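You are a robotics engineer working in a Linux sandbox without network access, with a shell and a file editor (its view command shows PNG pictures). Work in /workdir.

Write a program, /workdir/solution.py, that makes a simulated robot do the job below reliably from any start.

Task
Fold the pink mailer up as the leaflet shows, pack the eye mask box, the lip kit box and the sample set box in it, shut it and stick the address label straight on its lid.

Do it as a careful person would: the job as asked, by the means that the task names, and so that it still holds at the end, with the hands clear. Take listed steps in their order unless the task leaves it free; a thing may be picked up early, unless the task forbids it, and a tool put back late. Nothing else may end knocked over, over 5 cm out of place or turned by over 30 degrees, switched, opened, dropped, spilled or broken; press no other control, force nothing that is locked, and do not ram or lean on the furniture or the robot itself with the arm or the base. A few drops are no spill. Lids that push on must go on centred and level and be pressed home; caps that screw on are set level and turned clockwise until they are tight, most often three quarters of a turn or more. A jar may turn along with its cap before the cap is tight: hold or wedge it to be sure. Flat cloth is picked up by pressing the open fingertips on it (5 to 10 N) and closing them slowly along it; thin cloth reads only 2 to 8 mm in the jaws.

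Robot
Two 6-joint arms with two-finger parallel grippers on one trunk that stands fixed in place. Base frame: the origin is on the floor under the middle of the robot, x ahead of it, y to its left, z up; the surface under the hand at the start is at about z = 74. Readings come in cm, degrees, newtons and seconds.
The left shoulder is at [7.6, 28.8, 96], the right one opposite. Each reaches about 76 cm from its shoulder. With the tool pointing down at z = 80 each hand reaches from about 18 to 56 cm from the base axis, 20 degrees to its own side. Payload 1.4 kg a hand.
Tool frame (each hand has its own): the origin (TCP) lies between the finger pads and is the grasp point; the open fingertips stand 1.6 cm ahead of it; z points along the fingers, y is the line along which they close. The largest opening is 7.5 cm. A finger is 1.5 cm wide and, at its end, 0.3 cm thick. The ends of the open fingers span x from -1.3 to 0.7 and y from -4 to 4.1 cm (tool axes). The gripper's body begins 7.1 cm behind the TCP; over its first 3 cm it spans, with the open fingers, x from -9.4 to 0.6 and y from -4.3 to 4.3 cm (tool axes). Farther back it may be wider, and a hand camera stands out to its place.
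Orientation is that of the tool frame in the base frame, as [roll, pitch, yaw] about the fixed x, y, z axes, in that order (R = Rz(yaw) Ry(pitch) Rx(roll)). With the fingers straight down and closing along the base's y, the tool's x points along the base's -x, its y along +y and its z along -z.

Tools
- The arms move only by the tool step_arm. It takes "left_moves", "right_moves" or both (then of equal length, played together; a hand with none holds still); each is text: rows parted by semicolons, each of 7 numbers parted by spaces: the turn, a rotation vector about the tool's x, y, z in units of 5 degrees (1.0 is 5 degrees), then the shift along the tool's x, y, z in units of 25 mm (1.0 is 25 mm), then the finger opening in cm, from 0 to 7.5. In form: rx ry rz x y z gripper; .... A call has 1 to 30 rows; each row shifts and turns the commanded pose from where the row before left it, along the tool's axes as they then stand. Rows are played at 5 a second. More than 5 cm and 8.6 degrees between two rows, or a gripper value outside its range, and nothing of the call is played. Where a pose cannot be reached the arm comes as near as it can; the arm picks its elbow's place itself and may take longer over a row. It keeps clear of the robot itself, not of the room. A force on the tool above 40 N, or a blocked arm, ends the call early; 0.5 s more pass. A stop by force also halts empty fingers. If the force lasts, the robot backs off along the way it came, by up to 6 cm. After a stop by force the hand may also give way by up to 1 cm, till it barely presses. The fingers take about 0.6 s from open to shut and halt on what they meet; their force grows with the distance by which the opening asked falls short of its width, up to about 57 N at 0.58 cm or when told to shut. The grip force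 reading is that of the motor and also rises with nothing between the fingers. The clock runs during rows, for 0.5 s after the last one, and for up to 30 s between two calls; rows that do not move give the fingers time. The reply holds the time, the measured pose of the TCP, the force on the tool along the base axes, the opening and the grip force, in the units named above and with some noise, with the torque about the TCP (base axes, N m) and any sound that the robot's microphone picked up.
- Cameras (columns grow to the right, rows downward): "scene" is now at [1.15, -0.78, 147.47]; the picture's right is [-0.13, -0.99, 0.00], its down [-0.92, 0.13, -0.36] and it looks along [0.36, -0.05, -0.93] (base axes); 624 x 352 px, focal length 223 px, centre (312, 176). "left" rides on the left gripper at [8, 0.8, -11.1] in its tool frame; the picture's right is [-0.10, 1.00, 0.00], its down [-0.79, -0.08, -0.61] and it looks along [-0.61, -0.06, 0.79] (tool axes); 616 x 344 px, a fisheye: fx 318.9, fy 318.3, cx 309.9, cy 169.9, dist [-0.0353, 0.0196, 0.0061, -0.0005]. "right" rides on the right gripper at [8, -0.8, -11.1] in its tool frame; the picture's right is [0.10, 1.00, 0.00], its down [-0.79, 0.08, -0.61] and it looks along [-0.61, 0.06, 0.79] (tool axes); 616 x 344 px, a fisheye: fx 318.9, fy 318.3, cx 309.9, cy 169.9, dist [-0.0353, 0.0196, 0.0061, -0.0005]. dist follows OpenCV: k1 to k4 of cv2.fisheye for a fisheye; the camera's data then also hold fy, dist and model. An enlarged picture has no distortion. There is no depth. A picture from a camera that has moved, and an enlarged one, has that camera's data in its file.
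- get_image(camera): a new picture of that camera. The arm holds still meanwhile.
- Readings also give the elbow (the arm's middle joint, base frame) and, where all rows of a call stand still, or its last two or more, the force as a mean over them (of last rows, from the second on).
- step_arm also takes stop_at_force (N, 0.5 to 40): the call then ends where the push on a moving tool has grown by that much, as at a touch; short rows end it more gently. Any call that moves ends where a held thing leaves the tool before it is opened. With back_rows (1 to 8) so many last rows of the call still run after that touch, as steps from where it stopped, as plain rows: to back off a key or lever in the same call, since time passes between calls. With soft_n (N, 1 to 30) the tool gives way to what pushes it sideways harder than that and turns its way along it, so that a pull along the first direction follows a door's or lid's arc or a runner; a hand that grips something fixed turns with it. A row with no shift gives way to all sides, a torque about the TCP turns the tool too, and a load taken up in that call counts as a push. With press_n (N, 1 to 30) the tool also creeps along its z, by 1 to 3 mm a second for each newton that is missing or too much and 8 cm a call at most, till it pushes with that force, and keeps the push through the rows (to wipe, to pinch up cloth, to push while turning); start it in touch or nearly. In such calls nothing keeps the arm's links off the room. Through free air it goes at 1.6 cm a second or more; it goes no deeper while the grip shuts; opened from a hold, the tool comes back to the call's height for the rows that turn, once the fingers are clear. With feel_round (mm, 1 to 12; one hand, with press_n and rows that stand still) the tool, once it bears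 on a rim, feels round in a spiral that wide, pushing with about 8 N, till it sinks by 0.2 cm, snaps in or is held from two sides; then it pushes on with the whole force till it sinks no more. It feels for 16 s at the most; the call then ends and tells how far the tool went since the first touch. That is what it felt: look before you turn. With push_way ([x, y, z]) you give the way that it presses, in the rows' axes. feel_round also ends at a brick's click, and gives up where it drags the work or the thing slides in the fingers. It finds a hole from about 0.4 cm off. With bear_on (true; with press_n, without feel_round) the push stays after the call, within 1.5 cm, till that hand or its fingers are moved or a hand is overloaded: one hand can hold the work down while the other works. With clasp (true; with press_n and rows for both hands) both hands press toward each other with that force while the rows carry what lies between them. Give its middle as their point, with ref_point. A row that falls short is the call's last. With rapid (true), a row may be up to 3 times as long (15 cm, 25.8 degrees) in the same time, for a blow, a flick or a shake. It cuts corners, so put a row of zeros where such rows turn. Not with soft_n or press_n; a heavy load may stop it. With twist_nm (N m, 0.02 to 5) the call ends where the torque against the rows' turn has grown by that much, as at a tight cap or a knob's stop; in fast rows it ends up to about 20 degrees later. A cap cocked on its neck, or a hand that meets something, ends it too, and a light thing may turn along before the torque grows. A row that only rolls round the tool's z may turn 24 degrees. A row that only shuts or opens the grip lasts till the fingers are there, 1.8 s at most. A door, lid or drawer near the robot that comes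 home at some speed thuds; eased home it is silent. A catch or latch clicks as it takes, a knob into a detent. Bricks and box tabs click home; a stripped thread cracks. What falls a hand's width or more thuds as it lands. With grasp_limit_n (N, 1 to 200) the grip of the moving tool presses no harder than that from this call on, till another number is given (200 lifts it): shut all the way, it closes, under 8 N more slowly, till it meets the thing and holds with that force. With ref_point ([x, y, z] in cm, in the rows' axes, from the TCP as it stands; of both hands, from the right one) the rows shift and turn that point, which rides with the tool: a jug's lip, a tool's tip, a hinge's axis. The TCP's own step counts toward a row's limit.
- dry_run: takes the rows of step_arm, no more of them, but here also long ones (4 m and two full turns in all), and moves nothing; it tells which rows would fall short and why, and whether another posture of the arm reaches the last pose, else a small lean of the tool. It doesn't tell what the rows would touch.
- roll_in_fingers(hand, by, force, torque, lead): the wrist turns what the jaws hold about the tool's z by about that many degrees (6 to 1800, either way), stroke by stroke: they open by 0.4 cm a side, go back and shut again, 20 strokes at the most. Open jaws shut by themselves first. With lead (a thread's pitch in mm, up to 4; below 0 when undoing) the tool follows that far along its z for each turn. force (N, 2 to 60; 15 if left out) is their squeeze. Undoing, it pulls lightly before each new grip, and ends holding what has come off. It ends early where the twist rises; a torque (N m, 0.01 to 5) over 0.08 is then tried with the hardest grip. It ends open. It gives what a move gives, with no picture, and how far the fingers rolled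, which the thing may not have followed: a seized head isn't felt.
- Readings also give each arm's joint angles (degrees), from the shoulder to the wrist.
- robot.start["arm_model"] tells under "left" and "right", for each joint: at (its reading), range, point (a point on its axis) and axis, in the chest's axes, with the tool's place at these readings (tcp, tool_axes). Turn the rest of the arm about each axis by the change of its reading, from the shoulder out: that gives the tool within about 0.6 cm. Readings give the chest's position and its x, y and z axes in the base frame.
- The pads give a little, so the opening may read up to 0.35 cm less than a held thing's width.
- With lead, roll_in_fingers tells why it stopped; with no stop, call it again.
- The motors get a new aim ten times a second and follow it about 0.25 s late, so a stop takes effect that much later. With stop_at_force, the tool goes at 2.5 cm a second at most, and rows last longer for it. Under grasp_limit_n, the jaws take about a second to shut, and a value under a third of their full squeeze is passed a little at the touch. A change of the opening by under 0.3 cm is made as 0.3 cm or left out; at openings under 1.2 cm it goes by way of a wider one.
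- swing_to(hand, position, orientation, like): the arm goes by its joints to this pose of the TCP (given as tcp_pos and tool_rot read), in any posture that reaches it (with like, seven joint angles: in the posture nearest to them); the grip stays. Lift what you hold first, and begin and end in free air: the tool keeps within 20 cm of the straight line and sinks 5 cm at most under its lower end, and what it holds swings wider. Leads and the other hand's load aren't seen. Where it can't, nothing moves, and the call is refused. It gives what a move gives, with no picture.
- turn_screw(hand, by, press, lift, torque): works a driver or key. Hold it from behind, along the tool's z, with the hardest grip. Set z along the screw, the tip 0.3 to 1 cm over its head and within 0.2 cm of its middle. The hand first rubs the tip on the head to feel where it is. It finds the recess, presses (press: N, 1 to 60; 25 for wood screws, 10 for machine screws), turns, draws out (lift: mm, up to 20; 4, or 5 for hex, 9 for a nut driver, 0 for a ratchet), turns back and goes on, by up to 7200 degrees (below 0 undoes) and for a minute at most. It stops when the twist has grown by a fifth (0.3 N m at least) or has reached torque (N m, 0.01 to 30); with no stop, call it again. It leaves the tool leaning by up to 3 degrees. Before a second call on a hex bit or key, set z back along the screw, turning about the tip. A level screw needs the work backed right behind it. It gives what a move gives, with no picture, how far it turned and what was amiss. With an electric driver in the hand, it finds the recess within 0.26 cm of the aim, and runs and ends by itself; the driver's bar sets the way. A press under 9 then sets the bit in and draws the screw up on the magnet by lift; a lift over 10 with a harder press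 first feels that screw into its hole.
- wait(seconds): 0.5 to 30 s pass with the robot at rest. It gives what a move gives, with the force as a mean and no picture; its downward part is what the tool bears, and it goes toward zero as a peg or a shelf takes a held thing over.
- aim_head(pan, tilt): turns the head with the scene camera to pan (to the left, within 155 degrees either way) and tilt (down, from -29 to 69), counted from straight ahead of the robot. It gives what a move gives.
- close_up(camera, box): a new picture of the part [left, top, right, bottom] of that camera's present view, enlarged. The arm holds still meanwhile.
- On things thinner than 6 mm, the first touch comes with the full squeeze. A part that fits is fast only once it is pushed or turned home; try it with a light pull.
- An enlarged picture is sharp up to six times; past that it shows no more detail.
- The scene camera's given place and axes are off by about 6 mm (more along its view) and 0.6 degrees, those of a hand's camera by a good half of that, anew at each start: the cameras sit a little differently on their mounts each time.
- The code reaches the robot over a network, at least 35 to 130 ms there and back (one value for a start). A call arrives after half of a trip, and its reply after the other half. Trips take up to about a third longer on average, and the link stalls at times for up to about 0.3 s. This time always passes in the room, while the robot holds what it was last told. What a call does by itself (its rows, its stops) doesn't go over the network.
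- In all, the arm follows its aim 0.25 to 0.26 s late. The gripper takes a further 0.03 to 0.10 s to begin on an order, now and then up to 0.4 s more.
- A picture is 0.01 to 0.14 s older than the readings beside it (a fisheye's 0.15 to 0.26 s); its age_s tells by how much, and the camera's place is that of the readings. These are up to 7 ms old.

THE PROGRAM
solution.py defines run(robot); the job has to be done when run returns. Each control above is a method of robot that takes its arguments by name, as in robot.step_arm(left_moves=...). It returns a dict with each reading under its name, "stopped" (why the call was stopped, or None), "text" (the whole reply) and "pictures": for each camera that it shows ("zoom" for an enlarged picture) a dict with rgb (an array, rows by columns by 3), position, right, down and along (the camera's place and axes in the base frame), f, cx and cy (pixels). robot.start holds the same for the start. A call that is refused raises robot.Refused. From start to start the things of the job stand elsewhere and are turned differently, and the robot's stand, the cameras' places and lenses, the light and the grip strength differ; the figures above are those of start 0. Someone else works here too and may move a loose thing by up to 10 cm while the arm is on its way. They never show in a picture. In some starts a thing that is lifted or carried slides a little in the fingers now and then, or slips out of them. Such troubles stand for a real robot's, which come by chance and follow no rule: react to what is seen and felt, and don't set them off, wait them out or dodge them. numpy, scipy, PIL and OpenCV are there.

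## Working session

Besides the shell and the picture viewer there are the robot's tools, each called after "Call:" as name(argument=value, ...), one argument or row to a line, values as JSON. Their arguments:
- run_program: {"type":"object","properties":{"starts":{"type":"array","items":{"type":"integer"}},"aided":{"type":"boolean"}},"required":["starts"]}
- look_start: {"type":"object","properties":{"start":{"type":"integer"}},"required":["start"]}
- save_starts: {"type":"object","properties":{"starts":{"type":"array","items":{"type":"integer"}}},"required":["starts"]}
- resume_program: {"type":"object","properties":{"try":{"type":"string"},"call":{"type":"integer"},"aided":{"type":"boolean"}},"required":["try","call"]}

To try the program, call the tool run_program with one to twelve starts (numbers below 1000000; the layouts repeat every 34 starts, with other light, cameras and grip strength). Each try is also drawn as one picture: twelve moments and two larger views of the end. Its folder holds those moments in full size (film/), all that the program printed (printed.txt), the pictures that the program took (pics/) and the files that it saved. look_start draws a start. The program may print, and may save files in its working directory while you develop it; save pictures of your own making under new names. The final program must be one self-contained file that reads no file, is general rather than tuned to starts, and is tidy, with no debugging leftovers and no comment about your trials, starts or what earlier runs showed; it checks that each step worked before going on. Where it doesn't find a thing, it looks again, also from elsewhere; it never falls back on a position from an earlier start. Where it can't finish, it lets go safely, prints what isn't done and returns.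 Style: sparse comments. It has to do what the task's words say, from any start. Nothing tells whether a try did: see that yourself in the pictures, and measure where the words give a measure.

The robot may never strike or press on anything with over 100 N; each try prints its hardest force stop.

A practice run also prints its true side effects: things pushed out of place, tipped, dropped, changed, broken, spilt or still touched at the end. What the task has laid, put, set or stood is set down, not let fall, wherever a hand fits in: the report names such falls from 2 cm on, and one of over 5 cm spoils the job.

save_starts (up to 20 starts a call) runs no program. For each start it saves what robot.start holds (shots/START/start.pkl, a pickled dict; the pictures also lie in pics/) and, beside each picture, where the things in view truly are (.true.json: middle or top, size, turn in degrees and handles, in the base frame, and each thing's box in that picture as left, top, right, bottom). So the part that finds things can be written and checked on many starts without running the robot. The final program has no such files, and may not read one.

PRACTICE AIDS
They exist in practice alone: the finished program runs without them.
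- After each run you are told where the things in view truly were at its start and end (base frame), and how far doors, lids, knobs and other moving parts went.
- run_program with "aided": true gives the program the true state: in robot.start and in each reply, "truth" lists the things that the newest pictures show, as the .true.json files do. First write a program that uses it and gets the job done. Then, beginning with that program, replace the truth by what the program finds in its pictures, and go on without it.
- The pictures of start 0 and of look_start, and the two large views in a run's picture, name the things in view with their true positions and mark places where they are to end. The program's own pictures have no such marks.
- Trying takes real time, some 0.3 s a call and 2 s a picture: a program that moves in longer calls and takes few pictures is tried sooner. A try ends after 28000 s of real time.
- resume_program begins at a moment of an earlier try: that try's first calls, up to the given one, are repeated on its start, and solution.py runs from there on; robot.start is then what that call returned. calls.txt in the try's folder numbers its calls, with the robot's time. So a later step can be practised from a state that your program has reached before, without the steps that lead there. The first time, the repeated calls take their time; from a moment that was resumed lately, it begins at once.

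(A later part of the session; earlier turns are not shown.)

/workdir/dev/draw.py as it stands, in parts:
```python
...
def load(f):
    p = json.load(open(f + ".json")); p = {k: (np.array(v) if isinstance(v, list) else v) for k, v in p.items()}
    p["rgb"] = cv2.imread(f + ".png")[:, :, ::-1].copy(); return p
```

View /workdir/m1.png

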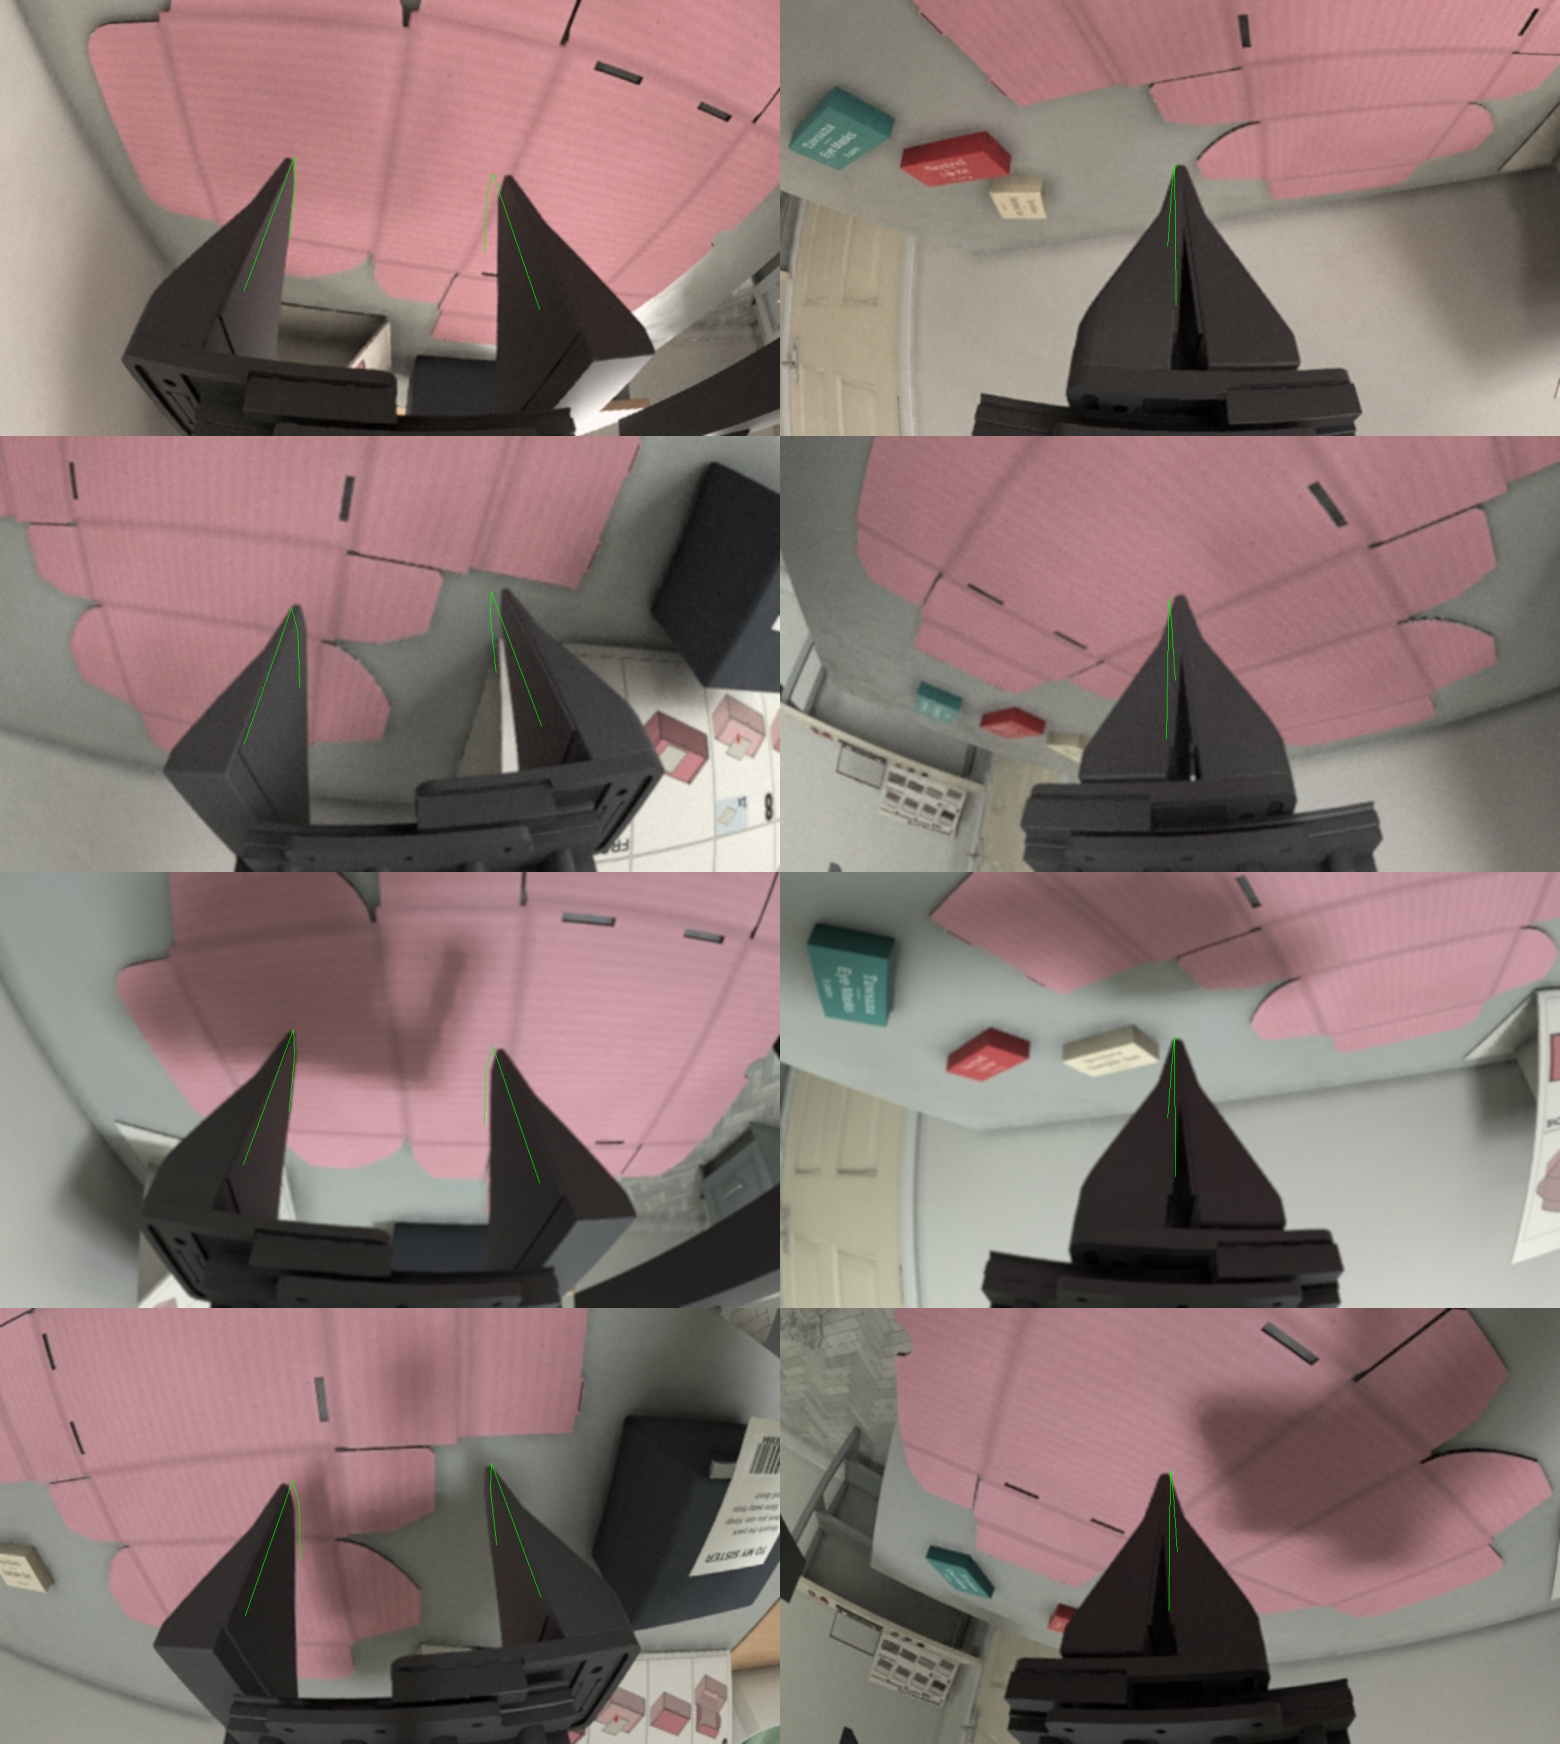

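```bash
cd /workdir; mkdir -p src; cat > src/a_geo.py <<'EOF'
"""Fold the pink mailer, pack the three boxes, shut it and stick on the label."""
from collections import namedtuple

import cv2
import numpy as np
from scipy.spatial.transform import Rotation

TABLE = 74.0
HANDS = ("left", "right")
X, Y, Z = np.eye(3)
TIP = 1.6 * Z
DOWN = np.diag([-1.0, 1.0, -1.0])


class Failed(Exception):
    """A step of the job could not be done."""


def V(*a):
    return np.array(a, float)


def unit(v):
    return np.asarray(v, float) / np.linalg.norm(v)


def cs(a):
    return np.cos(np.radians(a)), np.sin(np.radians(a))


def wrap(a, period=360.0):
    return (a + period / 2) % period - period / 2


def turn(v):
    return cv2.Rodrigues(np.radians(np.asarray(v, float)))[0]


def rotvec(R):
    return np.degrees(Rotation.from_matrix(R).as_rotvec())


def rx(a):
    return turn(a * X)


def ry(a):
    return turn(a * Y)


def rz(a):
    return turn(a * Z)


def ori(heading, tilt=0.0, roll=0.0):
    """Fingers tilted from straight down towards the heading, then rolled."""
    return rz(heading) @ ry(-tilt) @ DOWN @ rz(roll)


def bearing(v):
    return float(np.degrees(np.arctan2(v[1], v[0])))


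Pose = namedtuple("Pose", "p R grip")


def at(point, R, grip=None, finger=0):
    """Pose with a fingertip (finger = +-1) or the middle of both tips at the point."""
    offset = TIP + (finger * grip / 2 * Y if finger else 0)
    return Pose(np.asarray(point, float) - R @ offset, R, grip)


EOF
cat > src/b_arm.py <<'EOF'
class Arm:
    """Kinematics of one arm, with the errors between its readings and its true pose."""
    USED = [0, 1, 3, 4, 5, 6]
    # joint zeros, mount of the arm, mount of the camera (degrees, cm)
    SPREAD = V(1.2, 1.2, 1.2, 1.8, 1.3, 2.2, .3, .3, .3, .6, .6, .05, .3, .3, .3, .25, .25, .25)
    SAG = V(0, 0.09, 0.15, 0.25, 0.45, 0)
    FRICTION = V(0.4, 0.7, 0.45, 0.45, 0.45, 0.4)

    def __init__(self, name, start):
        model, chest = start["arm_model"][name], V(*start["chest position"])
        self.name = name
        self.side = 1 if name == "left" else -1
        self.zero = np.array(model["at"])[self.USED]
        self.limits = np.array(model["range"])[self.USED]
        self.points = np.array(model["point"])[self.USED] + chest
        self.axes = np.array([unit(model["axis"][i]) for i in self.USED])
        self.tcp = model["tcp"] + chest
        u, _, vt = np.linalg.svd(np.array(model["tool_axes"]).T)
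        self.tool = u @ vt
        self.error = np.zeros(len(self.SPREAD))
        self.q = self.zero.copy()
        self.read(start)
        self.sync(self.read_p, self.read_R)
        self.grip = float(np.clip(self.opening, 0, 7.5))

    def forward(self, q):
        R, t, points, axes = np.eye(3), np.zeros(3), [], []
        for axis, point, angle in zip(self.axes, self.points, q - self.zero):
            points.append(R @ point + t)
            axes.append(R @ axis)
            Q = turn(axis * angle)
            t = t + R @ (point - Q @ point)
            R = R @ Q
        return R @ self.tcp + t, R @ self.tool, np.array(points), np.array(axes)

    def inverse(self, p, R, q=None, margin=0.0):
        """Joint angles for a pose and how far they miss it."""
        q = V(0, 30, 80, 50, 90, 0) if q is None else q
        for _ in range(40):
            p1, R1, points, axes = self.forward(q)
            miss = np.r_[p - p1, 20 * cv2.Rodrigues(R @ R1.T)[0].ravel()]
            if np.linalg.norm(miss) < 0.005:
                break
            J = np.r_[np.cross(axes, p1 - points).T, 20 * axes.T]
            step = np.degrees(np.linalg.solve(J.T @ J + 0.3 * np.eye(6), J.T @ miss))
            step *= min(1, 25 / np.abs(step).max())
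            q = np.clip(q + step, self.limits[:, 0] + margin, self.limits[:, 1] - margin)
        return q, float(np.linalg.norm(miss))

    def sag(self, q):
        p, R, points, axes = self.forward(q)
        masses = ((points[1:3].mean(0), 2, 0.9), (points[2:4].mean(0), 3, 1.2),
                  (points[4], 4, 0.4), (p - 11 * R[:, 2], 6, 0.9))
        torque = np.zeros(6)
        for centre, joints, kg in masses:
            torque[:joints] -= 0.098 * kg * np.cross(axes, centre - points)[:joints, 2]
        return self.SAG * (torque - V(0, 7, 0, 0, 0, 0))

    def true_pose(self, q, error=None):
        e = self.error if error is None else error
        p, R = self.forward(q + e[:6] + self.sag(q))[:2]
        Q = turn(e[9:12])
        return self.points[0] + e[6:9] + Q @ (p - self.points[0]), Q @ R

    def joints_for(self, pose, near=None):
        """Joint readings at which the hand truly has this pose, and by how much it falls short."""
        e, Q = self.error, turn(self.error[9:12])
        p = self.points[0] + Q.T @ (pose.p - self.points[0] - e[6:9])
        q, miss = self.inverse(p, Q.T @ pose.R, None if near is None else near + e[:6], -5.0)
        q = q - e[:6] - self.sag(q)
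        return q, miss + np.maximum(0, np.maximum(self.limits[:, 0] + 1.5 - q, q - self.limits[:, 1] + 1.5)).sum()

    def reaches(self, poses):
        q = None
        for pose in poses:
            q, miss = self.joints_for(pose, q)
            if miss > 0.1:
                return False
        return True

    def read(self, reply):
        self.read_p = V(*reply[self.name + "_tcp_pos"])
        self.read_R = Rotation.from_euler("xyz", reply[self.name + "_tool_rot"], degrees=True).as_matrix()
        self.q = self.inverse(self.read_p, self.read_R, np.array(reply[self.name + "_joint angles"])[self.USED], -5.0)[0]
        self.opening = reply[self.name + "_opening"]
        self.force = V(*reply[self.name + "_contact_force"])

    def sync(self, p, R):
        self.sent = (p, R)
        self.aim = self.inverse(p, R, self.q, -5.0)[0]
        self.lead = np.zeros(6)

    @property
    def pose(self):
        return Pose(*self.true_pose(self.q), self.opening)

    @property
    def goal(self):
        return Pose(*self.true_pose(self.aim), self.grip)

    def tip(self, finger=0):
        p, R, opening = self.pose
        return p + R @ (TIP + finger * opening / 2 * Y)

    def plan(self, way, speed, spin):
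        """Evenly spaced joint readings along the way, with the opening for each."""
        (p, R, grip), q, out = self.goal, self.aim, []
        for pose in way:
            swing = rotvec(R.T @ pose.R)
            count = int(np.ceil(max(np.linalg.norm(pose.p - p) / speed, np.linalg.norm(swing) / spin, 0.5) - 0.02))
            end = grip if pose.grip is None else pose.grip
            for k in np.arange(1, count + 1) / count:
                q, miss = self.joints_for(Pose(p + k * (pose.p - p), R @ turn(k * swing), None), q)
                if miss > 3.0:
                    raise Failed(f"the {self.name} hand cannot reach {np.round(pose.p)}")
                out.append((np.clip(q, self.limits[:, 0] + 1.5, self.limits[:, 1] - 1.5), grip + k * (end - grip)))
            p, R, grip = pose.p, pose.R, end
        return out

    def rows(self, steps):
        """Rows for step_arm; each joint is led by its friction in the way that it moves."""
        out = []
        for q, grip in steps:
            self.lead = np.clip(self.lead + 4 * (q - self.aim), -self.FRICTION, self.FRICTION)
            p, R = self.forward(q + self.lead)[:2]
            p0, R0 = self.sent
            row = np.r_[rotvec(R0.T @ R) / 5, R0.T @ (p - p0) / 2.5, np.clip(grip, 0, 7.5)]
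            out.append(" ".join(f"{x:.4f}" for x in row))
            self.sent, self.aim, self.grip = (p, R), q, grip
        return "; ".join(out)


class Rig:
    """The robot, moved and read in true coordinates."""
    HEAD_SPREAD = V(.45, .45, .7, .45, .45, .45)

    def __init__(self, robot):
        self.robot = robot
        self.left, self.right = (Arm(name, robot.start) for name in HANDS)
        self.arms = {"left": self.left, "right": self.right}
        self.head_error = np.zeros(6)
        self.scene = robot.start["pictures"]["scene"]
        self.reply = robot.start

    def call(self, name, **args):
        self.reply = getattr(self.robot, name)(**args)
        for arm in self.arms.values():
            arm.read(self.reply)
        return self.reply

    def move(self, ways, speed=3.0, spin=6.5, **options):
        """Play the ways {arm: [poses]} together; speed in cm and spin in degrees a row."""
        plans = {arm: arm.plan(way, speed, spin) for arm, way in ways.items()}
        count = max(map(len, plans.values()))
        for first in range(0, count, 30):
            rows = {arm.name + "_moves": arm.rows((steps + steps[-1:] * (count - len(steps)))[first:first + 30])
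                    for arm, steps in plans.items()}
            reply = self.call("step_arm", **rows, **options)
            if reply["stopped"] or "out of reach" in reply["text"]:
                for arm in plans:
                    arm.sync(arm.read_p, arm.read_R)
                return False
        return True

    def go(self, arm, *way, **options):
        return self.move({arm: way}, **options)

    def swing(self, arm, pose):
        q = arm.joints_for(pose)[0]
        p, R = arm.forward(q)[:2]
        self.call("swing_to", hand=arm.name, position=p.tolist(), like=np.insert(q, 2, 0).tolist(),
                  orientation=Rotation.from_matrix(R).as_euler("xyz", degrees=True).tolist())
        arm.sync(p, R)

    def hand_view(self, arm):
        return View(self.call("get_image", camera=arm.name)["pictures"][arm.name], self, arm)

    def scene_view(self, centre=None, half=None):
        """The whole scene, or an enlargement that spans half (cm) to each side of the centre."""
        if centre is None:
            self.scene = self.call("get_image", camera="scene")["pictures"]["scene"]
            return View(self.scene, self)
        whole = View(self.scene, self)
        reach = self.scene["f"] * half / ((centre - whole.eye) @ whole.axes[2]) * whole.size / whole.size[0]
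        middle = np.clip(whole.px(centre), reach, whole.size - reach)
        box = np.r_[middle - reach, middle + reach].astype(int).tolist()
        return View(self.call("close_up", camera="scene", box=box)["pictures"]["zoom"], self)


EOF
cat > src/c_view.py <<'EOF'
class View:
    """A picture with its camera's corrected pose."""

    def __init__(self, pic, rig, arm=None):
        self.pic, self.rig, self.arm = pic, rig, arm
        self.rgb = cv2.GaussianBlur(pic["rgb"].astype(np.float32), (0, 0), 0.8) + 6
        self.light = np.log(self.rgb[..., 1])
        self.red = np.log(self.rgb[..., 0]) - self.light
        self.blue = np.log(self.rgb[..., 2]) - self.light
        self.size = V(*self.rgb.shape[1::-1])
        self.given = V(*pic["position"]), np.array([pic["right"], pic["down"], pic["along"]], float)
        if arm:
            self.q, self.opening = arm.q, arm.opening
            self.mount = (self.given[0] - arm.read_p) @ arm.read_R, self.given[1] @ arm.read_R
        self.place()

    def pose(self, error):
        if not self.arm:
            eye, axes = self.given
            return eye + error[:3] @ axes, turn(error[3:]).T @ axes
        p, R = self.arm.true_pose(self.q, error)
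        return p + R @ (self.mount[0] + error[12:15]), self.mount[1] @ turn(error[15:]).T @ R.T

    def place(self, error=None, slip=np.zeros(6)):
        """Set the camera's pose from the calibration and a small slip of this one picture."""
        if error is None:
            error = self.arm.error if self.arm else self.rig.head_error
        eye, axes = self.pose(error)
        self.eye, self.axes = eye + slip[:3], axes @ turn(slip[3:]).T

    def pose_jacobian(self, error):
        eye, axes = self.pose(error)
        moved = [self.pose(error + 0.1 * e) for e in np.eye(len(error))]
        return np.array([np.r_[p - eye, rotvec(a.T @ axes)] for p, a in moved]).T / 0.1

    def px(self, points):
        d, pic = (np.asarray(points, float) - self.eye) @ self.axes.T, self.pic
        if pic.get("model") == "fisheye":
            r = np.hypot(d[..., 0], d[..., 1]) + 1e-9
            t = np.arctan2(r, d[..., 2])
            scale = t * np.polyval(np.r_[pic["dist"][::-1], 1], t * t) / r
        else:
            scale = 1 / np.maximum(d[..., 2], 1e-3)
        return d[..., :2] * scale[..., None] * (pic["f"], pic.get("fy", pic["f"])) + (pic["cx"] - 0.5, pic["cy"] - 0.5)

    def rays(self, px):
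        pic = self.pic
        d = (np.asarray(px, float) + 0.5 - (pic["cx"], pic["cy"])) / (pic["f"], pic.get("fy", pic["f"]))
        depth = np.ones(d.shape[:-1])
        if pic.get("model") == "fisheye":
            r = t = np.linalg.norm(d, axis=-1) + 1e-9
            for _ in range(6):
                t = r / np.polyval(np.r_[pic["dist"][::-1], 1], t * t)
            depth = r / np.tan(t)
        return np.concatenate([d, depth[..., None]], -1) @ self.axes

    def on_level(self, px, z):
        rays = self.rays(px)
        return self.eye + rays * ((z - self.eye[2]) / np.minimum(rays[..., 2:], -1e-6))

    def sees(self, points, border=3):
        px = self.px(points)
        ahead = (points - self.eye) @ self.axes[2] > 2
        return ahead & (px > border).all(-1) & (px < self.size - 1 - border).all(-1)

    def sample(self, image, px):
        px = px.astype(np.float32)
        return cv2.remap(image, px[..., 0], px[..., 1], cv2.INTER_LINEAR, borderMode=cv2.BORDER_REPLICATE)

    def gradient(self, points, normal):
        """How the picture's coordinate along each normal grows as the point moves."""
        return np.stack([((self.px(points + 0.01 * e) - self.px(points - 0.01 * e)) * normal).sum(-1) / 0.02
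                         for e in np.eye(3)], -1)


EOF
cat > dev/t.py <<'EOF'
for f in ('a_geo','b_arm','c_view'): exec(open(f'src/{f}.py').read())
import pickle
np.set_printoptions(suppress=True,linewidth=200,precision=2)
cam={(13,'right'):[-0.4,-0.29,0.67,-0.28,0.21,0.15],(13,'left'):[-0.08,-0.36,-0.07,0.15,-0.02,0.21],(15,'right'):[-0.06,-0.18,0.2,-0.11,0.33,0.21],(15,'left'):[0.17,0.12,-0.04,0.01,0.2,-0.15]}
class Rb: pass
ims=[]
for s in (13,15):
    st,o=pickle.load(open(f'runs/015_start{s}/cal.pkl','rb'))
    rb=Rb(); rb.start=st; rig=Rig(rb)
    for i in (0,32):
        h=o[i]['h']; arm=rig.arms[h]; p,R=o[i]['pose']
        arm.read({h+'_tcp_pos':p,h+'_tool_rot':Rotation.from_matrix(R).as_euler('xyz',degrees=True),h+'_joint angles':o[i]['q'],h+'_opening':7.5,h+'_contact_force':[0,0,0]})
        c=np.array(cam[s,h]); 
        # fit had camera-frame perturbation of the TCP; same sign convention as mount error
        arm.error[12:]=c
        v=View(o[i]['pic'],rig,arm); p,R,_=arm.pose
        for k in (-1,1):
            c0=v.px(p+R@V(0.6,k*3.75,1.6)); x0,y0=(c0-(30,15)).astype(int)
            im=cv2.resize(np.ascontiguousarray(o[i]['pic']['rgb'][y0:y0+60,x0:x0+60,::-1]),None,fx=6,fy=6,interpolation=cv2.INTER_CUBIC)
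            for poly in ([(0.6,0,-2),(0.6,0,1.6),(-0.5,0,1.6),(-2,0,0)],[(0.6,0.6,-1),(0.6,0.3,0),(0.6,.15,1.6),(-0.5,0.15,1.6)]):
                P=np.array([p+R@V(x,k*(3.75+y),z) for x,y,z in poly])
                cv2.polylines(im,[np.round((v.px(P)-(x0,y0)+0.5)*6).astype(np.int32)],False,(0,255,0),1)
            ims.append(im)
cv2.imwrite('m1.png',np.vstack([np.hstack(ims[:4]),np.hstack(ims[4:])]))
EOF
python3 dev/t.py
```

```text
(no output)
```

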